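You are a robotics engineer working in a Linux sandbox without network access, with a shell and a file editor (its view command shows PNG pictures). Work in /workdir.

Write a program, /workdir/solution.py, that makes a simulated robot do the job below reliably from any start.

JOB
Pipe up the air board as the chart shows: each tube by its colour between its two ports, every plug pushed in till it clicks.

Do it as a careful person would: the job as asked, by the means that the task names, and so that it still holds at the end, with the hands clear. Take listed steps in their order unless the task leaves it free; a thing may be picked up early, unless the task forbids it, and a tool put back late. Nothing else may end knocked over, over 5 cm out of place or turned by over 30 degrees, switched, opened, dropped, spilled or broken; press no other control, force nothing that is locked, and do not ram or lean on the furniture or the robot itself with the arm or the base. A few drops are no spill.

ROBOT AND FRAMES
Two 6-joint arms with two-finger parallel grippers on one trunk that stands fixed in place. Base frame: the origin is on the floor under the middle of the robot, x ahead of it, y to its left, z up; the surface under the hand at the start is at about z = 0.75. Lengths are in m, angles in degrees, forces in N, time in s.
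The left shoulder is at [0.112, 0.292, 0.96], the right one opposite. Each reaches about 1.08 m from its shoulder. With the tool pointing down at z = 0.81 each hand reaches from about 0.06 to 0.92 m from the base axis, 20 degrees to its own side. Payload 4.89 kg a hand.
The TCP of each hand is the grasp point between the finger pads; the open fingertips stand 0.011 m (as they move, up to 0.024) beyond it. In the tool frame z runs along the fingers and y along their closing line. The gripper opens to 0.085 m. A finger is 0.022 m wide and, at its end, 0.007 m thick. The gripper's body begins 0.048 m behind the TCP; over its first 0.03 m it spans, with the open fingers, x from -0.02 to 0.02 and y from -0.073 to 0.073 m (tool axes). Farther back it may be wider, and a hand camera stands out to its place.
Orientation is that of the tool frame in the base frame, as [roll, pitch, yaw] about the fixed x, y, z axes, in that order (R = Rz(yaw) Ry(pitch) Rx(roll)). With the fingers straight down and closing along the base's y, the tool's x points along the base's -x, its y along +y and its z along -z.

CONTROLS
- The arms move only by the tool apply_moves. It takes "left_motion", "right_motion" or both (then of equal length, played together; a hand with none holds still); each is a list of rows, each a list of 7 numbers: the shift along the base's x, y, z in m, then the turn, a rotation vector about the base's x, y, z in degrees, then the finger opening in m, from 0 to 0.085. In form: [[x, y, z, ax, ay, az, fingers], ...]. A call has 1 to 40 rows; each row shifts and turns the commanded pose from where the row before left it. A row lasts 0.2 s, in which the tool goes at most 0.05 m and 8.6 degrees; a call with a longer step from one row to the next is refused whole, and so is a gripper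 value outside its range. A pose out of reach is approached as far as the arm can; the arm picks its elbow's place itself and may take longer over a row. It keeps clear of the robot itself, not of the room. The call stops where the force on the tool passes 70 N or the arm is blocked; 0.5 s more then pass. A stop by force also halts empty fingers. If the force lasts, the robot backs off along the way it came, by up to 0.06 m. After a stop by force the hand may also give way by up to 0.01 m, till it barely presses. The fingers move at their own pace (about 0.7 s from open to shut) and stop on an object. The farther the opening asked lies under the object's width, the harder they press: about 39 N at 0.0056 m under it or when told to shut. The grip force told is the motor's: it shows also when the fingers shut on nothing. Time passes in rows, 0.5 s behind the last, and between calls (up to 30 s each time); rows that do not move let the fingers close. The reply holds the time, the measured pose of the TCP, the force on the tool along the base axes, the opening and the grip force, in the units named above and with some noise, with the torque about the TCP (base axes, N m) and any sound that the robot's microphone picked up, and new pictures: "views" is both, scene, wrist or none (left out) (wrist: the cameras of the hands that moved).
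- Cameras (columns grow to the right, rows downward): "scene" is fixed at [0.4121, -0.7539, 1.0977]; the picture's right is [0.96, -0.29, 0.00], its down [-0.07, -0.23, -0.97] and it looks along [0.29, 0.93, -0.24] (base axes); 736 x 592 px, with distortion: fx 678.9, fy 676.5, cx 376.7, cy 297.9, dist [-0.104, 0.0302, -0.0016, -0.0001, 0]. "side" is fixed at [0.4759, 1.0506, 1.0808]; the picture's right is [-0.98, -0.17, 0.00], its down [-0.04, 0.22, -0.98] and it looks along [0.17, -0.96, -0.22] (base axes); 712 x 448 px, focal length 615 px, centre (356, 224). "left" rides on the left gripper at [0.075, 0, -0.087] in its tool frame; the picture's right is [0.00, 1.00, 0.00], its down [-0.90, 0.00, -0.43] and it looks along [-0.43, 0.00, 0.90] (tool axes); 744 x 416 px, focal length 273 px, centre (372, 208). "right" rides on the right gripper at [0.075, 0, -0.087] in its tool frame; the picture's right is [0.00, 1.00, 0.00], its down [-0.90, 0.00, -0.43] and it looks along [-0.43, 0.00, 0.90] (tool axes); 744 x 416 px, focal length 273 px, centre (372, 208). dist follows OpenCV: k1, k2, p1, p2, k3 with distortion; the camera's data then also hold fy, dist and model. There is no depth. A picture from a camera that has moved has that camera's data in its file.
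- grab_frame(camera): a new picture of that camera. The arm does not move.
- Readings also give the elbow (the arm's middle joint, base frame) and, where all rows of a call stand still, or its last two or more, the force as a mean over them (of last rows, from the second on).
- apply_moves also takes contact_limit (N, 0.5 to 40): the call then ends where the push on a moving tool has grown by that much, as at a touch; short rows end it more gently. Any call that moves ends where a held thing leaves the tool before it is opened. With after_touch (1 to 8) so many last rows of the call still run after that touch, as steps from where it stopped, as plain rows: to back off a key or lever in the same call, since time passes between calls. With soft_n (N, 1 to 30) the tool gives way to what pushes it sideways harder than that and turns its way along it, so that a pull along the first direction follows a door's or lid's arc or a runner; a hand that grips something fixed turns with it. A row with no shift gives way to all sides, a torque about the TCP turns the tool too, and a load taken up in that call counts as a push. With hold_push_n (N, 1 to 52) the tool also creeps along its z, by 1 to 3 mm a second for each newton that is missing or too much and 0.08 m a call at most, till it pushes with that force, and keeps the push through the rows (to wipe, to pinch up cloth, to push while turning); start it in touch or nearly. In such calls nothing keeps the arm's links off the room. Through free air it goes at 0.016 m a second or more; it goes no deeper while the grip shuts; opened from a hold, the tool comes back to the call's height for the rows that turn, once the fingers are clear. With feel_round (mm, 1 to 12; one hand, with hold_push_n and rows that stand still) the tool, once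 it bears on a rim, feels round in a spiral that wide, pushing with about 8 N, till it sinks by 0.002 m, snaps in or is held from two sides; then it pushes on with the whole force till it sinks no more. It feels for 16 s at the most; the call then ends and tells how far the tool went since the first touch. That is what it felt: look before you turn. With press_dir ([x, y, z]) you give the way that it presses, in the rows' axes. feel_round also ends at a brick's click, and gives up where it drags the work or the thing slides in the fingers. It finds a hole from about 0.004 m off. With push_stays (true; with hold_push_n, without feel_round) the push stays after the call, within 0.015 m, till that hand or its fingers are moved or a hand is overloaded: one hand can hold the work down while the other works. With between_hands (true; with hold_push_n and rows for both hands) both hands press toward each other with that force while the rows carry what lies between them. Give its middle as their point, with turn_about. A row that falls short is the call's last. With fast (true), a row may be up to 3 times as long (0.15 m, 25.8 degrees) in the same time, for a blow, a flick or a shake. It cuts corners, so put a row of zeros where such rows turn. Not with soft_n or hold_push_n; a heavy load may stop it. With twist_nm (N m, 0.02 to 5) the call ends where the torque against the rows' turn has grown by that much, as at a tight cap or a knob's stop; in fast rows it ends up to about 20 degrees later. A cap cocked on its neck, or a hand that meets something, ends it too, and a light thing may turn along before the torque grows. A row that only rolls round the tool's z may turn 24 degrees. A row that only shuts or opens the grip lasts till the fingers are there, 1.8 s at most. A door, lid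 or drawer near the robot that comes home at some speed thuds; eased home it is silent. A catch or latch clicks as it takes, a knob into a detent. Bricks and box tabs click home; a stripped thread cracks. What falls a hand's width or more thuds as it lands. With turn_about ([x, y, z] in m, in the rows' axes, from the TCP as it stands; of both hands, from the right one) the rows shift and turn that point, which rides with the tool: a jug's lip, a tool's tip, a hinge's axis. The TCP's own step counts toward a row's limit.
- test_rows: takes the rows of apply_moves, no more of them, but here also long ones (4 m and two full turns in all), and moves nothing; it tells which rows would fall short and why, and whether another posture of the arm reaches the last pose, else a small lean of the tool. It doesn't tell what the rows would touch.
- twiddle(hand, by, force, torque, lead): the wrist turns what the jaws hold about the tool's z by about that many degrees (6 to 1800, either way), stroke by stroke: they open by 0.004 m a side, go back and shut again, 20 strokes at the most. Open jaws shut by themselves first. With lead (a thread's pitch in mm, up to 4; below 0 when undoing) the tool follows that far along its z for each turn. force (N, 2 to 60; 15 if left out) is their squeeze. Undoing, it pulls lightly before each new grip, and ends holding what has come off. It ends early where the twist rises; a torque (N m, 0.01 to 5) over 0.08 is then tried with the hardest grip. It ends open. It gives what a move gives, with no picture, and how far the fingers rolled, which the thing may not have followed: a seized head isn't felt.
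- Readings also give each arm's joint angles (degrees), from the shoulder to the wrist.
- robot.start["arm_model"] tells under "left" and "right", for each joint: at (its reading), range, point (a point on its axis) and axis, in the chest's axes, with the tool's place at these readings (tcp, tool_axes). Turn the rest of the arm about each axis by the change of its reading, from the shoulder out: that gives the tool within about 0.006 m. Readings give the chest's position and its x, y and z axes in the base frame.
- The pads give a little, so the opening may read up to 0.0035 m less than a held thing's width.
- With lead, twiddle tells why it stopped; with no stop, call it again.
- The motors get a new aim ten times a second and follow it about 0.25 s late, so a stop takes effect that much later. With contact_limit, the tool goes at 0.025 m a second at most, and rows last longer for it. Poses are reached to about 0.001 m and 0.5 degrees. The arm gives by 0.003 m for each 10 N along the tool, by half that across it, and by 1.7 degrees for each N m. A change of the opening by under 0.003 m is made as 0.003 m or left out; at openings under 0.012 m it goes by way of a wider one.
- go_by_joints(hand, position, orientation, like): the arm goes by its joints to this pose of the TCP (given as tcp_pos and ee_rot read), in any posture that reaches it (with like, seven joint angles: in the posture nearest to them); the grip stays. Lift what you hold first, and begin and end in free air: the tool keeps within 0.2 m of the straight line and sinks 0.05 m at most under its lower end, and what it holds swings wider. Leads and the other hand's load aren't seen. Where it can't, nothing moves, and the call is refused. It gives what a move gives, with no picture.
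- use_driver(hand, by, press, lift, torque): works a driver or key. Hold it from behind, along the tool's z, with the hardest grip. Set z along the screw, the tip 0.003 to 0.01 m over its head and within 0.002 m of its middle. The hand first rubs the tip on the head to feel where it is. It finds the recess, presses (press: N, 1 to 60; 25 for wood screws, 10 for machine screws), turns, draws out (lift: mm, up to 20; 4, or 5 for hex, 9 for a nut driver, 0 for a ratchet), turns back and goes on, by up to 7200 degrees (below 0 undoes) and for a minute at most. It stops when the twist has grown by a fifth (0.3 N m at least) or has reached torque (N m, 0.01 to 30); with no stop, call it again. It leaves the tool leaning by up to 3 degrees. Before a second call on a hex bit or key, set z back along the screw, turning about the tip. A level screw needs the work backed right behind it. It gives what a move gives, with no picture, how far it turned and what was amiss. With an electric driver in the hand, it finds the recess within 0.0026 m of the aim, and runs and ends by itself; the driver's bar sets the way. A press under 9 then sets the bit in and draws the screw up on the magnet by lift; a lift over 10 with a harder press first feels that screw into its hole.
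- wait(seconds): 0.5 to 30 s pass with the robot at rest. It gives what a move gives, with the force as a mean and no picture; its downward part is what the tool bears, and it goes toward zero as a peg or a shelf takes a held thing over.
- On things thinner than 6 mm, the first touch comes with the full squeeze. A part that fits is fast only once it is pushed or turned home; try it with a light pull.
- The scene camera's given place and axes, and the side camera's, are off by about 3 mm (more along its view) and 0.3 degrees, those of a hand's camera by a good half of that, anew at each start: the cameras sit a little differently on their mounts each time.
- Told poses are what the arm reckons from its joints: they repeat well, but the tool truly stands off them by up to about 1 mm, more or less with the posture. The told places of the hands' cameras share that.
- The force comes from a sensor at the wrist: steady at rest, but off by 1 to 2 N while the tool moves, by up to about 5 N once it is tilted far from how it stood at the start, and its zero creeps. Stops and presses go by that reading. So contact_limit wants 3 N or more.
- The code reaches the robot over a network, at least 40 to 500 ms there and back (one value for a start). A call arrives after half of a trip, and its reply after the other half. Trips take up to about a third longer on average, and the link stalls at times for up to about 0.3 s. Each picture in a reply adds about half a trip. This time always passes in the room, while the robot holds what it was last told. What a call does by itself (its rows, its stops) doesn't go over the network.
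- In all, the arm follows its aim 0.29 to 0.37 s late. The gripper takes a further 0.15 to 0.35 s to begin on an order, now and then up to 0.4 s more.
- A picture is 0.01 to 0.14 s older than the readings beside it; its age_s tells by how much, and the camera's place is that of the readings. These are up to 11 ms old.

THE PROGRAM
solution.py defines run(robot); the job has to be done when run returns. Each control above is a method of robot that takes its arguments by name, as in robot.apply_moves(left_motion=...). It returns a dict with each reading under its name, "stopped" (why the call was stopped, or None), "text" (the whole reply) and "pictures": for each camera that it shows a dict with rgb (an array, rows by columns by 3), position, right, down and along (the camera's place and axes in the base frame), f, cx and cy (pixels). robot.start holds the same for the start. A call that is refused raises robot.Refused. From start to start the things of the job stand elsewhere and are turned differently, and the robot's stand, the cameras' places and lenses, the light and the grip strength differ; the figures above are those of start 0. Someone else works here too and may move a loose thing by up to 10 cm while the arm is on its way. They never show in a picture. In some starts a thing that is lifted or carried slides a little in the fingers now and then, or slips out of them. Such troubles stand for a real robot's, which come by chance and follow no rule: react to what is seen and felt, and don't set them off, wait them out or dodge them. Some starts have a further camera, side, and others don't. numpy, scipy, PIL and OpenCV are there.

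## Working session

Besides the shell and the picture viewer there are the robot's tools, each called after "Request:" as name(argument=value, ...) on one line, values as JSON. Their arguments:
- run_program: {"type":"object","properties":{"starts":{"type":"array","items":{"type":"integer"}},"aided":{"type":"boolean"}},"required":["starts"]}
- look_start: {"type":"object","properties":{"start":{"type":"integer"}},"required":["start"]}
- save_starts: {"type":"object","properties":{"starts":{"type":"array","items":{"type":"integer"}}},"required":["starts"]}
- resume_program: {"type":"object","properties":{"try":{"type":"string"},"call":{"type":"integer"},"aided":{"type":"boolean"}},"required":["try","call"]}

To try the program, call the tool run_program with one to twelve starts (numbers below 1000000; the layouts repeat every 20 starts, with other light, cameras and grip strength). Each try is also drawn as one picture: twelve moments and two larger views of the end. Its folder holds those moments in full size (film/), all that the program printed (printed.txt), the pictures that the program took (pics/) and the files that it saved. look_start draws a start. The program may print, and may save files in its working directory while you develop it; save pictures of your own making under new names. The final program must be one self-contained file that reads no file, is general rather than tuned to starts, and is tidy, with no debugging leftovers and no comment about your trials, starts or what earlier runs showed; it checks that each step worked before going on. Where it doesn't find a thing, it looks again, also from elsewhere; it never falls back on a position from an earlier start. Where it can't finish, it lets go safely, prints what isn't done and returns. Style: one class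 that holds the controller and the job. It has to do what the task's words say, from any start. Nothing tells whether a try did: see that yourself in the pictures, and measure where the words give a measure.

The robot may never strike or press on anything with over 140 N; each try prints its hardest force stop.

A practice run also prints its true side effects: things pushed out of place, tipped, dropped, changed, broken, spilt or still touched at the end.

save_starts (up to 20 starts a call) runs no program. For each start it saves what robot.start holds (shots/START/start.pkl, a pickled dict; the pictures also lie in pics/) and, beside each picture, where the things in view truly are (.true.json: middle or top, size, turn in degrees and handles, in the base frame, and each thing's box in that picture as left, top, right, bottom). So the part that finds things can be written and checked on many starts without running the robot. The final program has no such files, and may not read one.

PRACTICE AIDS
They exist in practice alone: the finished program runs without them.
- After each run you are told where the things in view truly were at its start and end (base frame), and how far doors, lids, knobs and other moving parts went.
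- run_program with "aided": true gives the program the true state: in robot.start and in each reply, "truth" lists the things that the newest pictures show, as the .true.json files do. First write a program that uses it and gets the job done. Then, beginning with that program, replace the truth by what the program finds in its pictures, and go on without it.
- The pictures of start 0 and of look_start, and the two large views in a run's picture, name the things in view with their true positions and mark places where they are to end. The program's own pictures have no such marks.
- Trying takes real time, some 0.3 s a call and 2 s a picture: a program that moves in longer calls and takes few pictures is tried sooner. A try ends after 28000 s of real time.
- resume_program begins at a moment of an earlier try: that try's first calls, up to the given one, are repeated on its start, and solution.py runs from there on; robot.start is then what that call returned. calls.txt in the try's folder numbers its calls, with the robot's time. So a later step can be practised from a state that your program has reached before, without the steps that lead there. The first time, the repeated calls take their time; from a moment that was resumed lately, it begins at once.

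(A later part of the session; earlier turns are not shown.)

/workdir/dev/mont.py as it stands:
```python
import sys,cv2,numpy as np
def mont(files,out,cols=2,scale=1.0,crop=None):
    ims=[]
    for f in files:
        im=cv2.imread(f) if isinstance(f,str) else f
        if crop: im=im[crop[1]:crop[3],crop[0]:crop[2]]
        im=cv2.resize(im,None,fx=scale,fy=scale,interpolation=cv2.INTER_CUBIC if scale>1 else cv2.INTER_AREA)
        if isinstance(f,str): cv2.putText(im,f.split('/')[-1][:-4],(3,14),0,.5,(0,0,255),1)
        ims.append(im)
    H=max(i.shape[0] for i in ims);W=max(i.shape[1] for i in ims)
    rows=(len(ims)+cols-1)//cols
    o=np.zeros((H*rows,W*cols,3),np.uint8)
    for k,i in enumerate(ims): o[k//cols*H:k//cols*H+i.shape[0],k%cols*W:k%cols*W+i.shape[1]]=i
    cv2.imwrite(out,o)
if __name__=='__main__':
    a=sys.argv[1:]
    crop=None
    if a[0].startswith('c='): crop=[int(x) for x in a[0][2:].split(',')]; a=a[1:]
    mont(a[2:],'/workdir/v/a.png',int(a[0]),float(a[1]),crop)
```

Request:
run_program(starts=[100,101,102,103,104,105,106,107,108,109,110,111])

```text
start 100: the program ran to its end; ended at 839 s after 402 calls; force stops 0; side effects: none; picture: runs/041_start100/film.png
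truly, at the start (base frame, m): red air tube middle [0.725, 0.313, 0.763]; red tube plug middle [0.579, 0.313, 0.765], turned -90.0 degrees; red tube plug middle [0.87, 0.313, 0.765], turned -90.0 degrees; yellow air tube middle [0.725, -0.173, 0.763]; yellow tube plug middle [0.58, -0.173, 0.765], turned -90.0 degrees; yellow tube plug middle [0.871, -0.173, 0.765], turned -90.0 degrees; blue air tube middle [0.725, -0.093, 0.763]; blue tube plug middle [0.58, -0.093, 0.765], turned -90.0 degrees; blue tube plug middle [0.871, -0.093, 0.765], turned -90.0 degrees; blue air tube middle [0.725, 0.393, 0.763]; blue tube plug middle [0.579, 0.393, 0.765], turned -90.0 degrees; blue tube plug middle [0.87, 0.393, 0.765], turned -90.0 degrees; blue air tube middle [0.725, 0.433, 0.763]; blue tube plug middle [0.579, 0.433, 0.765], turned -90.0 degrees; blue tube plug middle [0.87, 0.433, 0.765], turned -90.0 degrees; black air tube middle [0.725, -0.133, 0.763]
truly, at the end (base frame, m): red air tube middle [0.633, 0.2, 0.897]; red tube plug middle [0.655, 0.245, 0.825], turned -153.0 degrees; red tube plug middle [0.61, 0.161, 0.815], turned 111.0 degrees; yellow air tube middle [0.634, 0.017, 0.889]; yellow tube plug middle [0.655, -0.025, 0.81], turned 24.0 degrees; yellow tube plug middle [0.61, 0.059, 0.816], turned 112.0 degrees; blue air tube middle [0.663, 0.146, 0.887]; blue tube plug middle [0.71, 0.165, 0.809], turned -67.0 degrees; blue tube plug middle [0.61, 0.127, 0.815], turned 115.0 degrees; blue air tube middle [0.758, 0.212, 0.892]; blue tube plug middle [0.81, 0.231, 0.825], turned -159.0 degrees; blue tube plug middle [0.71, 0.199, 0.809], turned 113.0 degrees; blue air tube middle [0.761, 0.062, 0.883]; blue tube plug middle [0.71, 0.131, 0.809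], turned -68.0 degrees; blue tube plug middle [0.81, -0.009, 0.825], turned -159.0 degrees; black air tube middle [0.767, 0.135, 0.887]
every tube is in

start 101: the program ran to its end; ended at 844 s after 404 calls; force stops 0; side effects: none; picture: runs/041_start101/film.png
truly, at the start (base frame, m): red air tube middle [0.625, 0.213, 0.763]; red tube plug middle [0.479, 0.213, 0.765], turned -90.0 degrees; red tube plug middle [0.771, 0.213, 0.765], turned -90.0 degrees; yellow air tube middle [0.625, -0.273, 0.763]; yellow tube plug middle [0.479, -0.273, 0.765], turned -90.0 degrees; yellow tube plug middle [0.771, -0.273, 0.765], turned -90.0 degrees; blue air tube middle [0.625, -0.193, 0.763]; blue tube plug middle [0.479, -0.193, 0.765], turned -90.0 degrees; blue tube plug middle [0.771, -0.193, 0.765], turned -90.0 degrees; blue air tube middle [0.625, 0.293, 0.763]; blue tube plug middle [0.479, 0.293, 0.765], turned -90.0 degrees; blue tube plug middle [0.771, 0.293, 0.765], turned -90.0 degrees; blue air tube middle [0.625, 0.333, 0.763]; blue tube plug middle [0.479, 0.333, 0.765], turned -90.0 degrees; blue tube plug middle [0.771, 0.333, 0.765], turned -90.0 degrees; black air tube middle [0.625, -0.233, 0.763]
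truly, at the end (base frame, m): red air tube middle [0.533, 0.1, 0.897]; red tube plug middle [0.555, 0.145, 0.826], turned -152.0 degrees; red tube plug middle [0.51, 0.061, 0.816], turned 110.0 degrees; yellow air tube middle [0.535, -0.083, 0.889]; yellow tube plug middle [0.555, -0.125, 0.81], turned 25.0 degrees; yellow tube plug middle [0.51, -0.041, 0.815], turned 110.0 degrees; blue air tube middle [0.657, -0.042, 0.883]; blue tube plug middle [0.71, -0.11, 0.825], turned 18.0 degrees; blue tube plug middle [0.611, 0.03, 0.809], turned 113.0 degrees; blue air tube middle [0.658, 0.111, 0.892]; blue tube plug middle [0.71, 0.13, 0.825], turned -158.0 degrees; blue tube plug middle [0.61, 0.099, 0.809], turned 113.0 degrees; blue air tube middle [0.563, 0.046, 0.887]; blue tube plug middle [0.51, 0.027, 0.815], turned -66.0 degrees; blue tube plug middle [0.61, 0.065, 0.809], turned 114.0 degrees; black air tube middle [0.563, -0.026, 0.887]
every tube is in

start 102: the program ran to its end; ended at 953 s after 449 calls; force stops 0; side effects: none; picture: runs/041_start102/film.png
truly, at the start (base frame, m): red air tube middle [0.625, 0.163, 0.763]; red tube plug middle [0.479, 0.163, 0.765], turned -90.0 degrees; red tube plug middle [0.771, 0.163, 0.765], turned -90.0 degrees; yellow air tube middle [0.625, -0.323, 0.763]; yellow tube plug middle [0.479, -0.323, 0.765], turned -90.0 degrees; yellow tube plug middle [0.771, -0.323, 0.765], turned -90.0 degrees; blue air tube middle [0.625, -0.243, 0.763]; blue tube plug middle [0.479, -0.243, 0.765], turned -90.0 degrees; blue tube plug middle [0.771, -0.243, 0.765], turned -90.0 degrees; blue air tube middle [0.625, 0.243, 0.763]; blue tube plug middle [0.479, 0.243, 0.765], turned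 -90.0 degrees; blue tube plug middle [0.771, 0.243, 0.765], turned -90.0 degrees; blue air tube middle [0.625, 0.283, 0.763]; blue tube plug middle [0.479, 0.283, 0.765], turned -90.0 degrees; blue tube plug middle [0.771, 0.283, 0.765], turned -90.0 degrees; black air tube middle [0.625, -0.283, 0.763]
truly, at the end (base frame, m): red air tube middle [0.533, 0.05, 0.897]; red tube plug middle [0.555, 0.095, 0.825], turned -154.0 degrees; red tube plug middle [0.51, 0.011, 0.815], turned 111.0 degrees; yellow air tube middle [0.535, -0.133, 0.889]; yellow tube plug middle [0.555, -0.175, 0.81], turned 23.0 degrees; yellow tube plug middle [0.51, -0.091, 0.815], turned 112.0 degrees; blue air tube middle [0.658, 0.062, 0.892]; blue tube plug middle [0.61, 0.049, 0.809], turned -70.0 degrees; blue tube plug middle [0.711, 0.08, 0.825], turned 24.0 degrees; blue air tube middle [0.661, -0.089, 0.883]; blue tube plug middle [0.611, -0.02, 0.809], turned -69.0 degrees; blue tube plug middle [0.71, -0.16, 0.825], turned -157.0 degrees; blue air tube middle [0.563, -0.004, 0.888]; blue tube plug middle [0.51, -0.023, 0.816], turned -66.0 degrees; blue tube plug middle [0.611, 0.015, 0.809], turned 115.0 degrees; black air tube middle [0.646, -0.121, 0.89]
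every tube is in

start 103: the program ran to its end; ended at 912 s after 416 calls; force stops 0; side effects: none; picture: runs/041_start103/film.png
truly, at the start (base frame, m): red air tube middle [0.675, 0.263, 0.763]; red tube plug middle [0.529, 0.263, 0.765], turned -90.0 degrees; red tube plug middle [0.821, 0.263, 0.765], turned -90.0 degrees; yellow air tube middle [0.675, -0.223, 0.763]; yellow tube plug middle [0.529, -0.223, 0.765], turned -90.0 degrees; yellow tube plug middle [0.821, -0.223, 0.765], turned -90.0 degrees; blue air tube middle [0.675, -0.143, 0.763]; blue tube plug middle [0.529, -0.143, 0.765], turned -90.0 degrees; blue tube plug middle [0.821, -0.143, 0.765], turned -90.0 degrees; blue air tube middle [0.675, 0.343, 0.763]; blue tube plug middle [0.529, 0.343, 0.765], turned -90.0 degrees; blue tube plug middle [0.821, 0.343, 0.765], turned -90.0 degrees; blue air tube middle [0.675, 0.383, 0.763]; blue tube plug middle [0.529, 0.383, 0.765], turned -90.0 degrees; blue tube plug middle [0.821, 0.383, 0.765], turned -90.0 degrees; black air tube middle [0.675, -0.183, 0.763]
truly, at the end (base frame, m): red air tube middle [0.582, 0.15, 0.897]; red tube plug middle [0.605, 0.195, 0.825], turned -155.0 degrees; red tube plug middle [0.56, 0.111, 0.816], turned 112.0 degrees; yellow air tube middle [0.585, -0.033, 0.889]; yellow tube plug middle [0.605, -0.075, 0.81], turned 24.0 degrees; yellow tube plug middle [0.56, 0.009, 0.815], turned 112.0 degrees; blue air tube middle [0.71, 0.011, 0.883]; blue tube plug middle [0.76, -0.059, 0.825], turned 15.0 degrees; blue tube plug middle [0.661, 0.081, 0.809], turned 114.0 degrees; blue air tube middle [0.708, 0.161, 0.892]; blue tube plug middle [0.76, 0.18, 0.825], turned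 -158.0 degrees; blue tube plug middle [0.66, 0.149, 0.809], turned 112.0 degrees; blue air tube middle [0.613, 0.096, 0.887]; blue tube plug middle [0.56, 0.077, 0.815], turned -67.0 degrees; blue tube plug middle [0.66, 0.115, 0.809], turned 115.0 degrees; black air tube middle [0.717, 0.084, 0.887]
every tube is in

start 104: the program ran to its end; ended at 848 s after 399 calls; force stops 0; side effects: none; picture: runs/041_start104/film.png
truly, at the start (base frame, m): red air tube middle [0.625, 0.213, 0.763]; red tube plug middle [0.479, 0.213, 0.765], turned -90.0 degrees; red tube plug middle [0.771, 0.213, 0.765], turned -90.0 degrees; yellow air tube middle [0.625, -0.273, 0.763]; yellow tube plug middle [0.479, -0.273, 0.765], turned -90.0 degrees; yellow tube plug middle [0.771, -0.273, 0.765], turned -90.0 degrees; blue air tube middle [0.625, -0.193, 0.763]; blue tube plug middle [0.479, -0.193, 0.765], turned -90.0 degrees; blue tube plug middle [0.771, -0.193, 0.765], turned -90.0 degrees; blue air tube middle [0.625, 0.293, 0.763]; blue tube plug middle [0.479, 0.293, 0.765], turned -90.0 degrees; blue tube plug middle [0.771, 0.293, 0.765], turned -90.0 degrees; blue air tube middle [0.625, 0.333, 0.763]; blue tube plug middle [0.479, 0.333, 0.765], turned -90.0 degrees; blue tube plug middle [0.771, 0.333, 0.765], turned -90.0 degrees; black air tube middle [0.625, -0.233, 0.763]
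truly, at the end (base frame, m): red air tube middle [0.533, 0.1, 0.897]; red tube plug middle [0.555, 0.145, 0.826], turned -156.0 degrees; red tube plug middle [0.51, 0.061, 0.815], turned 110.0 degrees; yellow air tube middle [0.535, -0.083, 0.889]; yellow tube plug middle [0.555, -0.125, 0.81], turned 24.0 degrees; yellow tube plug middle [0.51, -0.041, 0.815], turned 112.0 degrees; blue air tube middle [0.66, -0.038, 0.883]; blue tube plug middle [0.71, -0.109, 0.825], turned 20.0 degrees; blue tube plug middle [0.611, 0.031, 0.809], turned 114.0 degrees; blue air tube middle [0.658, 0.112, 0.892]; blue tube plug middle [0.71, 0.13, 0.825], turned -158.0 degrees; blue tube plug middle [0.61, 0.099, 0.809], turned 112.0 degrees; blue air tube middle [0.563, 0.046, 0.887]; blue tube plug middle [0.51, 0.027, 0.815], turned -70.0 degrees; blue tube plug middle [0.61, 0.065, 0.809], turned 115.0 degrees; black air tube middle [0.563, -0.026, 0.887]
every tube is in

start 105: the program ran to its end; ended at 824 s after 406 calls; force stops 0; side effects: none; picture: runs/041_start105/film.png
truly, at the start (base frame, m): red air tube middle [0.625, 0.113, 0.763]; red tube plug middle [0.479, 0.113, 0.765], turned -90.0 degrees; red tube plug middle [0.771, 0.113, 0.765], turned -90.0 degrees; yellow air tube middle [0.625, -0.373, 0.763]; yellow tube plug middle [0.479, -0.373, 0.765], turned -90.0 degrees; yellow tube plug middle [0.771, -0.373, 0.765], turned -90.0 degrees; blue air tube middle [0.625, -0.293, 0.763]; blue tube plug middle [0.479, -0.293, 0.765], turned -90.0 degrees; blue tube plug middle [0.771, -0.293, 0.765], turned -90.0 degrees; blue air tube middle [0.625, 0.193, 0.763]; blue tube plug middle [0.479, 0.193, 0.765], turned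 -90.0 degrees; blue tube plug middle [0.771, 0.193, 0.765], turned -90.0 degrees; blue air tube middle [0.625, 0.233, 0.763]; blue tube plug middle [0.479, 0.233, 0.765], turned -90.0 degrees; blue tube plug middle [0.771, 0.233, 0.765], turned -90.0 degrees; black air tube middle [0.625, -0.333, 0.763]
truly, at the end (base frame, m): red air tube middle [0.533, 0.0, 0.897]; red tube plug middle [0.555, 0.045, 0.825], turned -154.0 degrees; red tube plug middle [0.51, -0.039, 0.815], turned 110.0 degrees; yellow air tube middle [0.534, -0.183, 0.889]; yellow tube plug middle [0.555, -0.225, 0.81], turned 23.0 degrees; yellow tube plug middle [0.51, -0.141, 0.816], turned 111.0 degrees; blue air tube middle [0.563, -0.054, 0.887]; blue tube plug middle [0.61, -0.035, 0.808], turned -68.0 degrees; blue tube plug middle [0.51, -0.073, 0.815], turned 116.0 degrees; blue air tube middle [0.658, 0.012, 0.892]; blue tube plug middle [0.71, 0.03, 0.825], turned -158.0 degrees; blue tube plug middle [0.61, -0.001, 0.809], turned 112.0 degrees; blue air tube middle [0.656, -0.139, 0.882]; blue tube plug middle [0.61, -0.069, 0.809], turned -68.0 degrees; blue tube plug middle [0.71, -0.21, 0.825], turned -158.0 degrees; black air tube middle [0.645, -0.165, 0.879]
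every tube is in

start 106: the program ran to its end; ended at 911 s after 403 calls; force stops 0; side effects: none; picture: runs/041_start106/film.png
truly, at the start (base frame, m): red air tube middle [0.625, 0.163, 0.763]; red tube plug middle [0.479, 0.163, 0.765], turned -90.0 degrees; red tube plug middle [0.771, 0.163, 0.765], turned -90.0 degrees; yellow air tube middle [0.625, -0.323, 0.763]; yellow tube plug middle [0.479, -0.323, 0.765], turned -90.0 degrees; yellow tube plug middle [0.771, -0.323, 0.765], turned -90.0 degrees; blue air tube middle [0.625, -0.243, 0.763]; blue tube plug middle [0.479, -0.243, 0.765], turned -90.0 degrees; blue tube plug middle [0.771, -0.243, 0.765], turned -90.0 degrees; blue air tube middle [0.625, 0.243, 0.763]; blue tube plug middle [0.479, 0.243, 0.765], turned -90.0 degrees; blue tube plug middle [0.771, 0.243, 0.765], turned -90.0 degrees; blue air tube middle [0.625, 0.283, 0.763]; blue tube plug middle [0.479, 0.283, 0.765], turned -90.0 degrees; blue tube plug middle [0.771, 0.283, 0.765], turned -90.0 degrees; black air tube middle [0.625, -0.283, 0.763]
truly, at the end (base frame, m): red air tube middle [0.532, 0.05, 0.897]; red tube plug middle [0.555, 0.095, 0.825], turned -156.0 degrees; red tube plug middle [0.51, 0.011, 0.816], turned 111.0 degrees; yellow air tube middle [0.536, -0.132, 0.889]; yellow tube plug middle [0.555, -0.175, 0.811], turned 24.0 degrees; yellow tube plug middle [0.511, -0.091, 0.816], turned 111.0 degrees; blue air tube middle [0.564, -0.004, 0.887]; blue tube plug middle [0.61, 0.015, 0.809], turned -67.0 degrees; blue tube plug middle [0.51, -0.023, 0.815], turned 114.0 degrees; blue air tube middle [0.656, -0.092, 0.883]; blue tube plug middle [0.61, -0.019, 0.809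], turned -70.0 degrees; blue tube plug middle [0.71, -0.159, 0.825], turned -157.0 degrees; blue air tube middle [0.658, 0.062, 0.892]; blue tube plug middle [0.71, 0.08, 0.824], turned -161.0 degrees; blue tube plug middle [0.61, 0.049, 0.809], turned 113.0 degrees; black air tube middle [0.665, -0.015, 0.887]
every tube is in

start 107: the program ran to its end; ended at 837 s after 407 calls; force stops 0; side effects: none; picture: runs/041_start107/film.png
truly, at the start (base frame, m): red air tube middle [0.725, 0.263, 0.763]; red tube plug middle [0.579, 0.263, 0.765], turned -90.0 degrees; red tube plug middle [0.871, 0.263, 0.765], turned -90.0 degrees; yellow air tube middle [0.725, -0.223, 0.763]; yellow tube plug middle [0.579, -0.223, 0.765], turned -90.0 degrees; yellow tube plug middle [0.871, -0.223, 0.765], turned -90.0 degrees; blue air tube middle [0.725, -0.143, 0.763]; blue tube plug middle [0.579, -0.143, 0.765], turned -90.0 degrees; blue tube plug middle [0.871, -0.143, 0.765], turned -90.0 degrees; blue air tube middle [0.725, 0.343, 0.763]; blue tube plug middle [0.579, 0.343, 0.765], turned -90.0 degrees; blue tube plug middle [0.871, 0.343, 0.765], turned -90.0 degrees; blue air tube middle [0.725, 0.383, 0.763]; blue tube plug middle [0.579, 0.383, 0.765], turned -90.0 degrees; blue tube plug middle [0.871, 0.383, 0.765], turned -90.0 degrees; black air tube middle [0.725, -0.183, 0.763]
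truly, at the end (base frame, m): red air tube middle [0.633, 0.15, 0.897]; red tube plug middle [0.655, 0.195, 0.825], turned -156.0 degrees; red tube plug middle [0.61, 0.111, 0.815], turned 111.0 degrees; yellow air tube middle [0.634, -0.033, 0.889]; yellow tube plug middle [0.655, -0.075, 0.81], turned 24.0 degrees; yellow tube plug middle [0.61, 0.009, 0.816], turned 111.0 degrees; blue air tube middle [0.76, 0.01, 0.883]; blue tube plug middle [0.81, -0.059, 0.825], turned 20.0 degrees; blue tube plug middle [0.71, 0.081, 0.809], turned 115.0 degrees; blue air tube middle [0.758, 0.162, 0.892]; blue tube plug middle [0.81, 0.18, 0.825], turned -157.0 degrees; blue tube plug middle [0.71, 0.149, 0.809], turned 111.0 degrees; blue air tube middle [0.663, 0.096, 0.887]; blue tube plug middle [0.61, 0.077, 0.815], turned -68.0 degrees; blue tube plug middle [0.71, 0.115, 0.808], turned 114.0 degrees; black air tube middle [0.746, -0.021, 0.89]
every tube is in

start 108: the program ran to its end; ended at 845 s after 427 calls; force stops 0; side effects: none; picture: runs/041_start108/film.png
truly, at the start (base frame, m): red air tube middle [0.625, 0.213, 0.763]; red tube plug middle [0.479, 0.213, 0.765], turned -90.0 degrees; red tube plug middle [0.771, 0.213, 0.765], turned -90.0 degrees; yellow air tube middle [0.625, -0.273, 0.763]; yellow tube plug middle [0.479, -0.273, 0.765], turned -90.0 degrees; yellow tube plug middle [0.771, -0.273, 0.765], turned -90.0 degrees; blue air tube middle [0.625, -0.193, 0.763]; blue tube plug middle [0.479, -0.193, 0.765], turned -90.0 degrees; blue tube plug middle [0.771, -0.193, 0.765], turned -90.0 degrees; blue air tube middle [0.625, 0.293, 0.763]; blue tube plug middle [0.479, 0.293, 0.765], turned -90.0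 degrees; blue tube plug middle [0.771, 0.293, 0.765], turned -90.0 degrees; blue air tube middle [0.625, 0.333, 0.763]; blue tube plug middle [0.479, 0.333, 0.765], turned -90.0 degrees; blue tube plug middle [0.771, 0.333, 0.765], turned -90.0 degrees; black air tube middle [0.625, -0.233, 0.763]
truly, at the end (base frame, m): red air tube middle [0.533, 0.1, 0.897]; red tube plug middle [0.556, 0.145, 0.825], turned -153.0 degrees; red tube plug middle [0.51, 0.061, 0.815], turned 109.0 degrees; yellow air tube middle [0.536, -0.083, 0.889]; yellow tube plug middle [0.556, -0.125, 0.81], turned 22.0 degrees; yellow tube plug middle [0.511, -0.041, 0.816], turned 112.0 degrees; blue air tube middle [0.658, 0.111, 0.892]; blue tube plug middle [0.61, 0.099, 0.809], turned -72.0 degrees; blue tube plug middle [0.711, 0.13, 0.825], turned 24.0 degrees; blue air tube middle [0.656, -0.039, 0.882]; blue tube plug middle [0.61, 0.031, 0.809], turned -68.0 degrees; blue tube plug middle [0.71, -0.11, 0.825], turned -158.0 degrees; blue air tube middle [0.564, 0.046, 0.887]; blue tube plug middle [0.51, 0.027, 0.815], turned -66.0 degrees; blue tube plug middle [0.611, 0.065, 0.809], turned 114.0 degrees; black air tube middle [0.664, 0.035, 0.888]
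every tube is in

start 109: the program ran to its end; ended at 948 s after 401 calls; force stops 0; side effects: none; picture: runs/041_start109/film.png
truly, at the start (base frame, m): red air tube middle [0.625, 0.263, 0.763]; red tube plug middle [0.479, 0.263, 0.765], turned -90.0 degrees; red tube plug middle [0.771, 0.263, 0.765], turned -90.0 degrees; yellow air tube middle [0.625, -0.223, 0.763]; yellow tube plug middle [0.479, -0.223, 0.765], turned -90.0 degrees; yellow tube plug middle [0.771, -0.223, 0.765], turned -90.0 degrees; blue air tube middle [0.625, -0.143, 0.763]; blue tube plug middle [0.479, -0.143, 0.765], turned -90.0 degrees; blue tube plug middle [0.771, -0.143, 0.765], turned -90.0 degrees; blue air tube middle [0.625, 0.343, 0.763]; blue tube plug middle [0.479, 0.343, 0.765], turned -90.0 degrees; blue tube plug middle [0.771, 0.343, 0.765], turned -90.0 degrees; blue air tube middle [0.625, 0.383, 0.763]; blue tube plug middle [0.479, 0.383, 0.765], turned -90.0 degrees; blue tube plug middle [0.771, 0.383, 0.765], turned -90.0 degrees; black air tube middle [0.625, -0.183, 0.763]
truly, at the end (base frame, m): red air tube middle [0.533, 0.15, 0.897]; red tube plug middle [0.555, 0.195, 0.826], turned -155.0 degrees; red tube plug middle [0.51, 0.111, 0.815], turned 111.0 degrees; yellow air tube middle [0.535, -0.033, 0.889]; yellow tube plug middle [0.556, -0.075, 0.81], turned 22.0 degrees; yellow tube plug middle [0.51, 0.009, 0.816], turned 112.0 degrees; blue air tube middle [0.657, 0.007, 0.883]; blue tube plug middle [0.71, -0.06, 0.825], turned 17.0 degrees; blue tube plug middle [0.611, 0.08, 0.809], turned 113.0 degrees; blue air tube middle [0.658, 0.161, 0.892]; blue tube plug middle [0.71, 0.18, 0.825], turned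 -158.0 degrees; blue tube plug middle [0.61, 0.149, 0.809], turned 112.0 degrees; blue air tube middle [0.564, 0.096, 0.887]; blue tube plug middle [0.51, 0.077, 0.816], turned -66.0 degrees; blue tube plug middle [0.611, 0.115, 0.809], turned 114.0 degrees; black air tube middle [0.645, -0.025, 0.889]
every tube is in

start 110: the program ran to its end; ended at 850 s after 407 calls; force stops 0; side effects: none; picture: runs/041_start110/film.png
truly, at the start (base frame, m): red air tube middle [0.675, 0.163, 0.763]; red tube plug middle [0.529, 0.163, 0.765], turned -90.0 degrees; red tube plug middle [0.821, 0.163, 0.765], turned -90.0 degrees; yellow air tube middle [0.675, -0.323, 0.763]; yellow tube plug middle [0.529, -0.323, 0.765], turned -90.0 degrees; yellow tube plug middle [0.821, -0.323, 0.765], turned -90.0 degrees; blue air tube middle [0.675, -0.243, 0.763]; blue tube plug middle [0.529, -0.243, 0.765], turned -90.0 degrees; blue tube plug middle [0.821, -0.243, 0.765], turned -90.0 degrees; blue air tube middle [0.675, 0.243, 0.763]; blue tube plug middle [0.529, 0.243, 0.765], turned -90.0 degrees; blue tube plug middle [0.821, 0.243, 0.765], turned -90.0 degrees; blue air tube middle [0.675, 0.283, 0.763]; blue tube plug middle [0.529, 0.283, 0.765], turned -90.0 degrees; blue tube plug middle [0.821, 0.283, 0.765], turned -90.0 degrees; black air tube middle [0.675, -0.283, 0.763]
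truly, at the end (base frame, m): red air tube middle [0.583, 0.05, 0.897]; red tube plug middle [0.605, 0.095, 0.825], turned -155.0 degrees; red tube plug middle [0.56, 0.011, 0.815], turned 110.0 degrees; yellow air tube middle [0.585, -0.133, 0.889]; yellow tube plug middle [0.605, -0.175, 0.811], turned 22.0 degrees; yellow tube plug middle [0.56, -0.091, 0.815], turned 111.0 degrees; blue air tube middle [0.613, -0.004, 0.887]; blue tube plug middle [0.66, 0.015, 0.808], turned -66.0 degrees; blue tube plug middle [0.56, -0.023, 0.816], turned 115.0 degrees; blue air tube middle [0.708, 0.061, 0.892]; blue tube plug middle [0.76, 0.08, 0.825], turned -159.0 degrees; blue tube plug middle [0.66, 0.049, 0.809], turned 113.0 degrees; blue air tube middle [0.709, -0.089, 0.883]; blue tube plug middle [0.661, -0.02, 0.809], turned -69.0 degrees; blue tube plug middle [0.76, -0.16, 0.825], turned -157.0 degrees; black air tube middle [0.614, -0.076, 0.887]
every tube is in

start 111: the program ran to its end; ended at 893 s after 403 calls; force stops 0; side effects: none; picture: runs/041_start111/film.png
truly, at the start (base frame, m): red air tube middle [0.675, 0.213, 0.763]; red tube plug middle [0.529, 0.213, 0.765], turned -90.0 degrees; red tube plug middle [0.821, 0.213, 0.765], turned -90.0 degrees; yellow air tube middle [0.675, -0.273, 0.763]; yellow tube plug middle [0.529, -0.273, 0.765], turned -90.0 degrees; yellow tube plug middle [0.821, -0.273, 0.765], turned -90.0 degrees; blue air tube middle [0.675, -0.193, 0.763]; blue tube plug middle [0.529, -0.193, 0.765], turned -90.0 degrees; blue tube plug middle [0.821, -0.193, 0.765], turned -90.0 degrees; blue air tube middle [0.675, 0.293, 0.763]; blue tube plug middle [0.529, 0.293, 0.765],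 turned -90.0 degrees; blue tube plug middle [0.821, 0.293, 0.765], turned -90.0 degrees; blue air tube middle [0.675, 0.333, 0.763]; blue tube plug middle [0.529, 0.333, 0.765], turned -90.0 degrees; blue tube plug middle [0.821, 0.333, 0.765], turned -90.0 degrees; black air tube middle [0.675, -0.233, 0.763]
truly, at the end (base frame, m): red air tube middle [0.583, 0.1, 0.897]; red tube plug middle [0.605, 0.145, 0.825], turned -154.0 degrees; red tube plug middle [0.56, 0.061, 0.815], turned 110.0 degrees; yellow air tube middle [0.585, -0.083, 0.889]; yellow tube plug middle [0.605, -0.125, 0.81], turned 22.0 degrees; yellow tube plug middle [0.56, -0.041, 0.815], turned 112.0 degrees; blue air tube middle [0.613, 0.046, 0.887]; blue tube plug middle [0.66, 0.065, 0.808], turned -65.0 degrees; blue tube plug middle [0.56, 0.027, 0.816], turned 115.0 degrees; blue air tube middle [0.708, 0.111, 0.892]; blue tube plug middle [0.76, 0.13, 0.824], turned -158.0 degrees; blue tube plug middle [0.66, 0.099, 0.809], turned 113.0 degrees; blue air tube middle [0.709, -0.039, 0.883]; blue tube plug middle [0.66, 0.031, 0.809], turned -71.0 degrees; blue tube plug middle [0.76, -0.109, 0.825], turned -157.0 degrees; black air tube middle [0.695, -0.068, 0.89]
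every tube is in
```

```bash
cd /workdir && python3 - <<'E'
import glob,sys,cv2,numpy as np
sys.path.insert(0,'dev')
from mont import mont
for part,run in enumerate(('036','041')):
    ims=[]
    for d in sorted(glob.glob(f'runs/{run}_*')):
        L=cv2.imread(sorted(glob.glob(d+'/pics/*_left.png'))[-1])[0:290,110:230]
        R=cv2.imread(sorted(glob.glob(d+'/pics/*_right.png'))[-1])[0:290,324:634]
        im=np.hstack([L,np.zeros((290,3,3),np.uint8),R])
        im=np.clip(im*(125/im.mean()),0,255).astype(np.uint8)
        im=cv2.resize(im,None,fx=1.1,fy=1.1,interpolation=cv2.INTER_CUBIC)
        cv2.putText(im,d.split('_')[1],(5,90),0,.6,(0,0,255),2)
        ims.append(im)
    mont(ims,f'/workdir/v/end{part}.png',4,1.0)
E
md5sum solution.py
```

```text
2c082993a048c9d768032d531751f0ac  solution.py
```

View /workdir/v/end0.png

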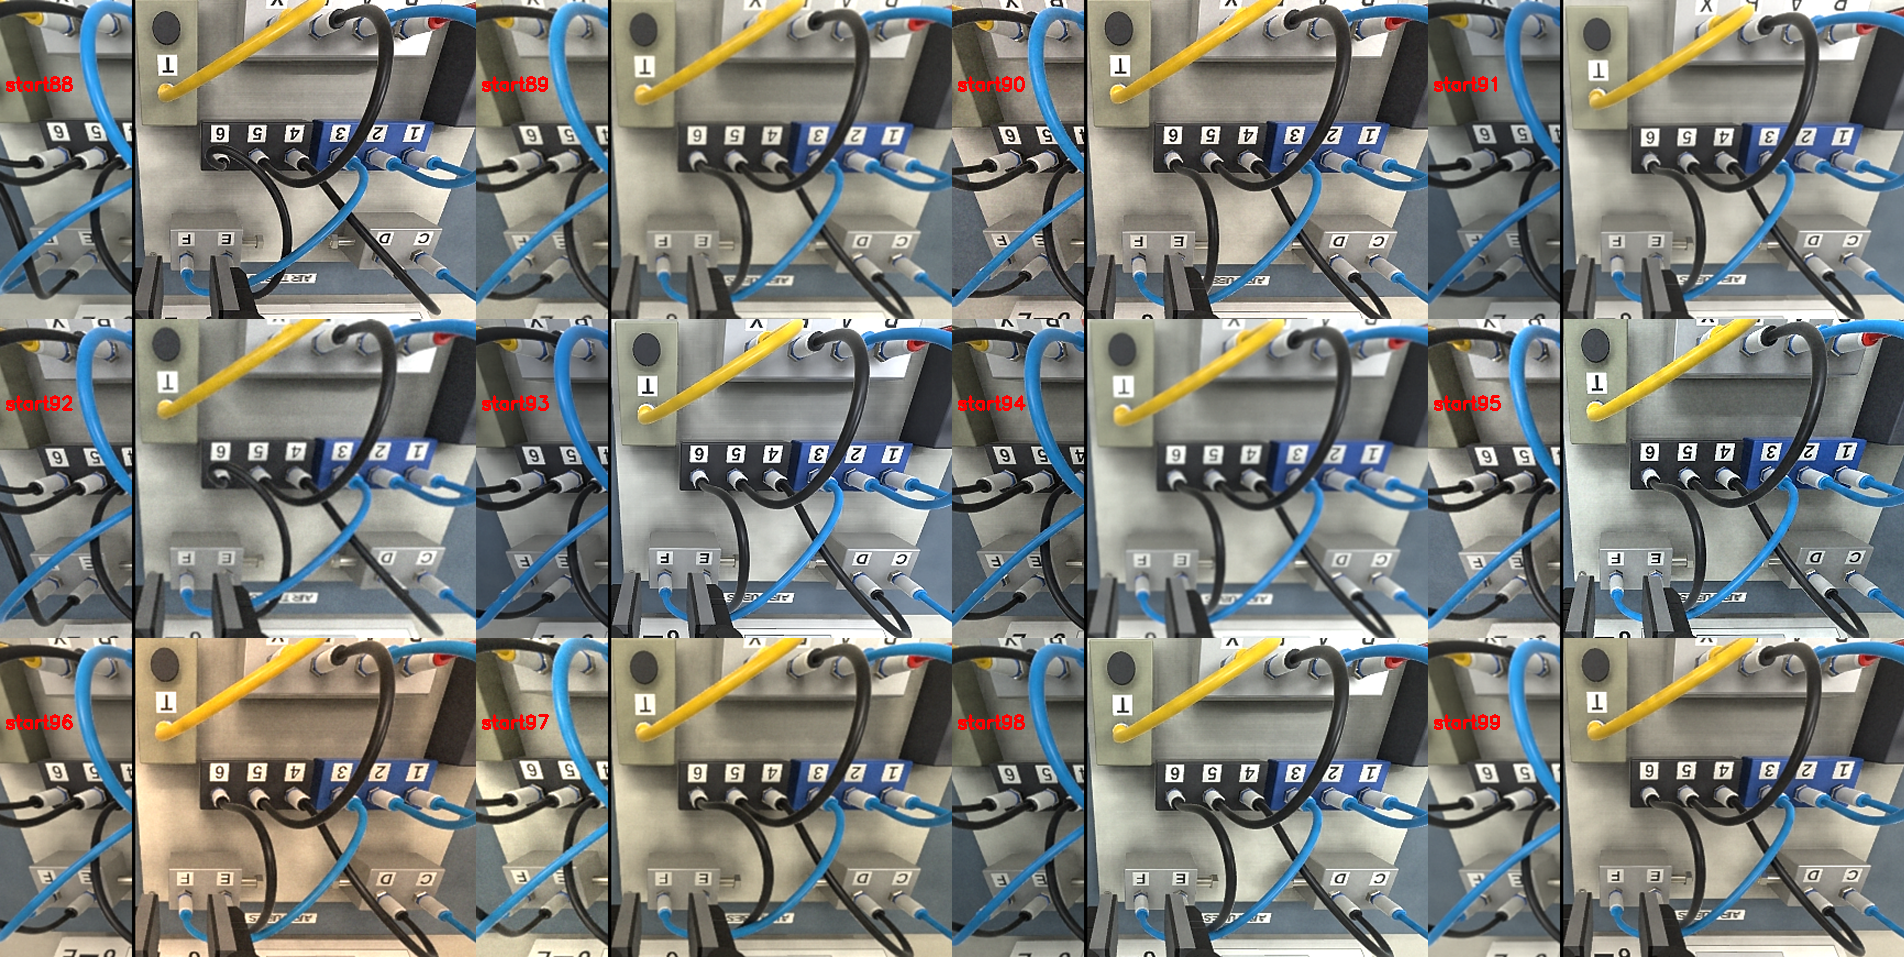

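View /workdir/v/end1.png

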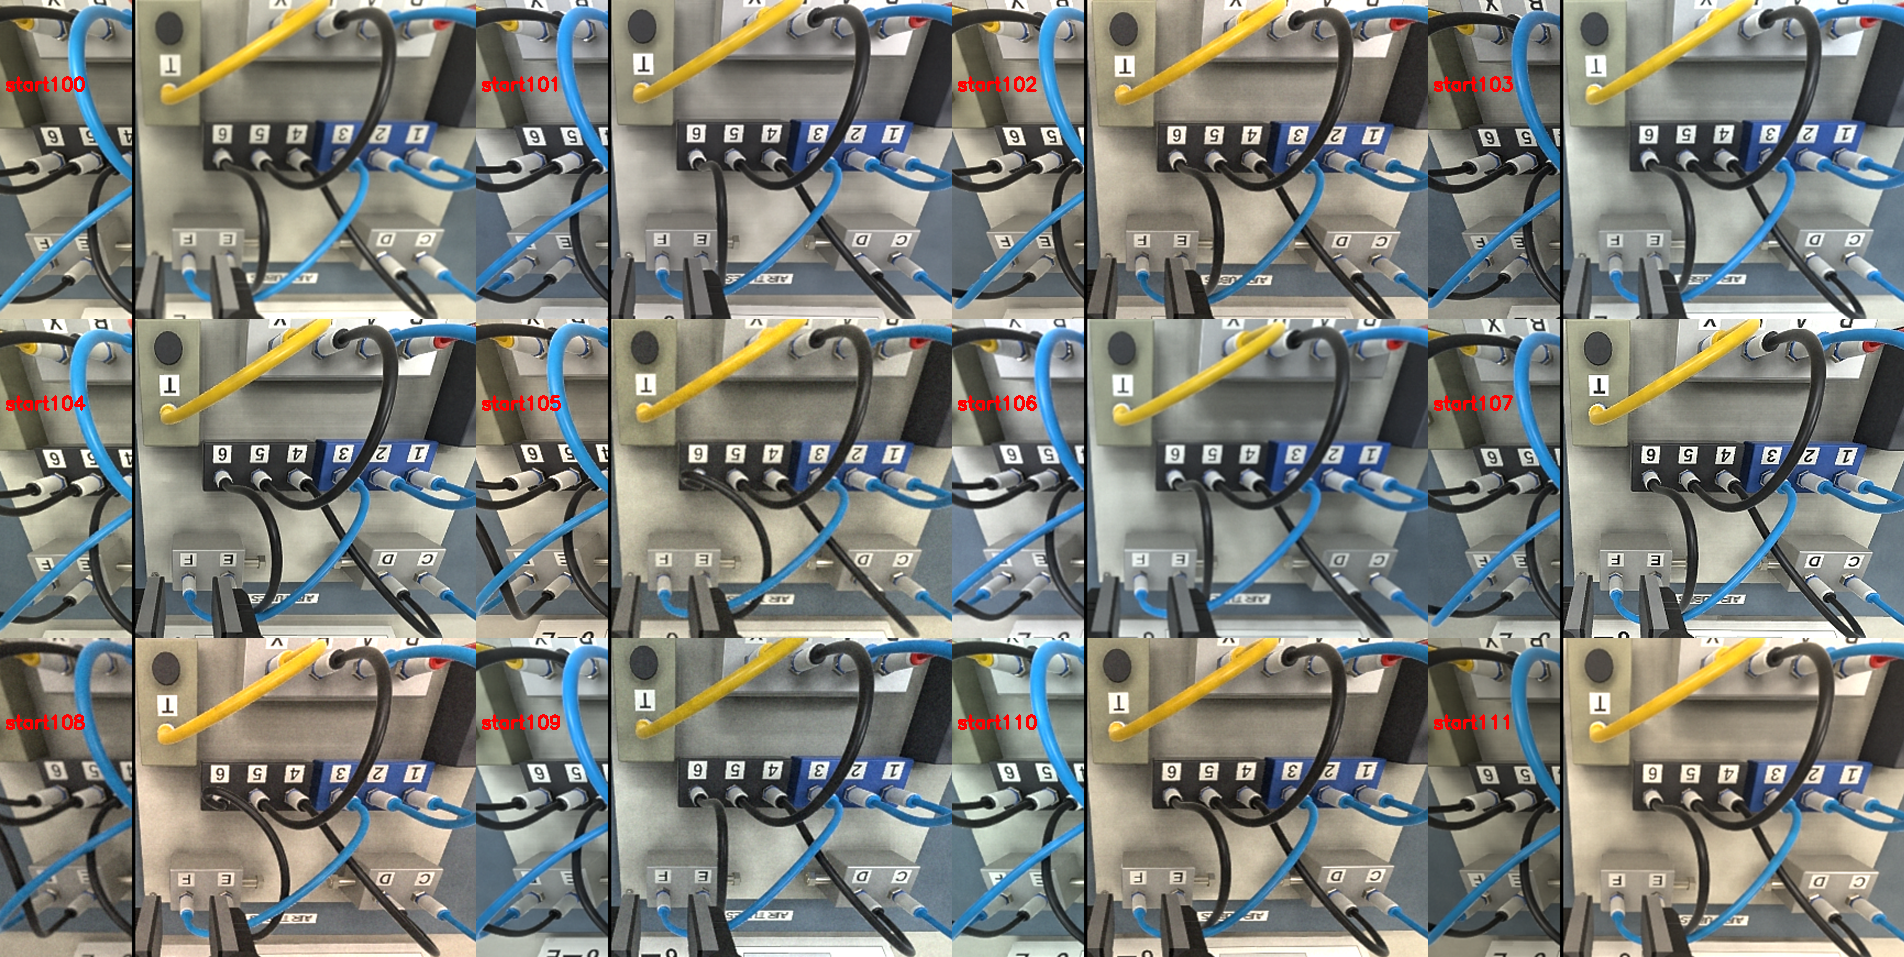

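```bash
cd /workdir && python3 - <<'E'
import glob,sys,cv2,numpy as np
sys.path.insert(0,'dev')
from mont import mont
ims=[]
for d in ('runs/041_start105','runs/041_start104'):
    L=cv2.imread(sorted(glob.glob(d+'/pics/*_left.png'))[-1])[100:300,20:260]
    R=cv2.imread(sorted(glob.glob(d+'/pics/*_right.png'))[-1])[100:300,300:540]
    for im in (L,R):
        im=np.clip(im*(120/im.mean()),0,255).astype(np.uint8)
        im=cv2.resize(im,None,fx=2.2,fy=2.2,interpolation=cv2.INTER_CUBIC); cv2.putText(im,d.split('_')[1],(5,20),0,.6,(0,0,255),2); ims.append(im)
mont(ims,'/workdir/v/a.png',2,1.0)
E
```

```text
(no output)
```

View /workdir/v/a.png

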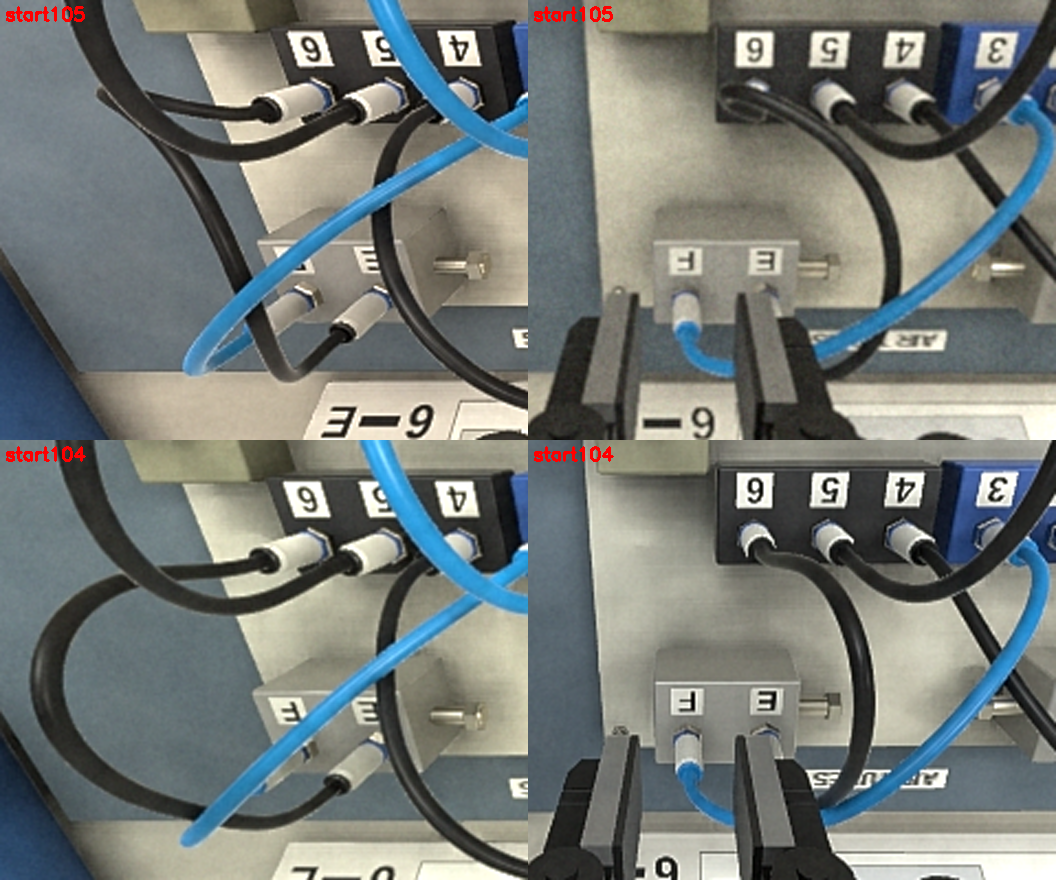

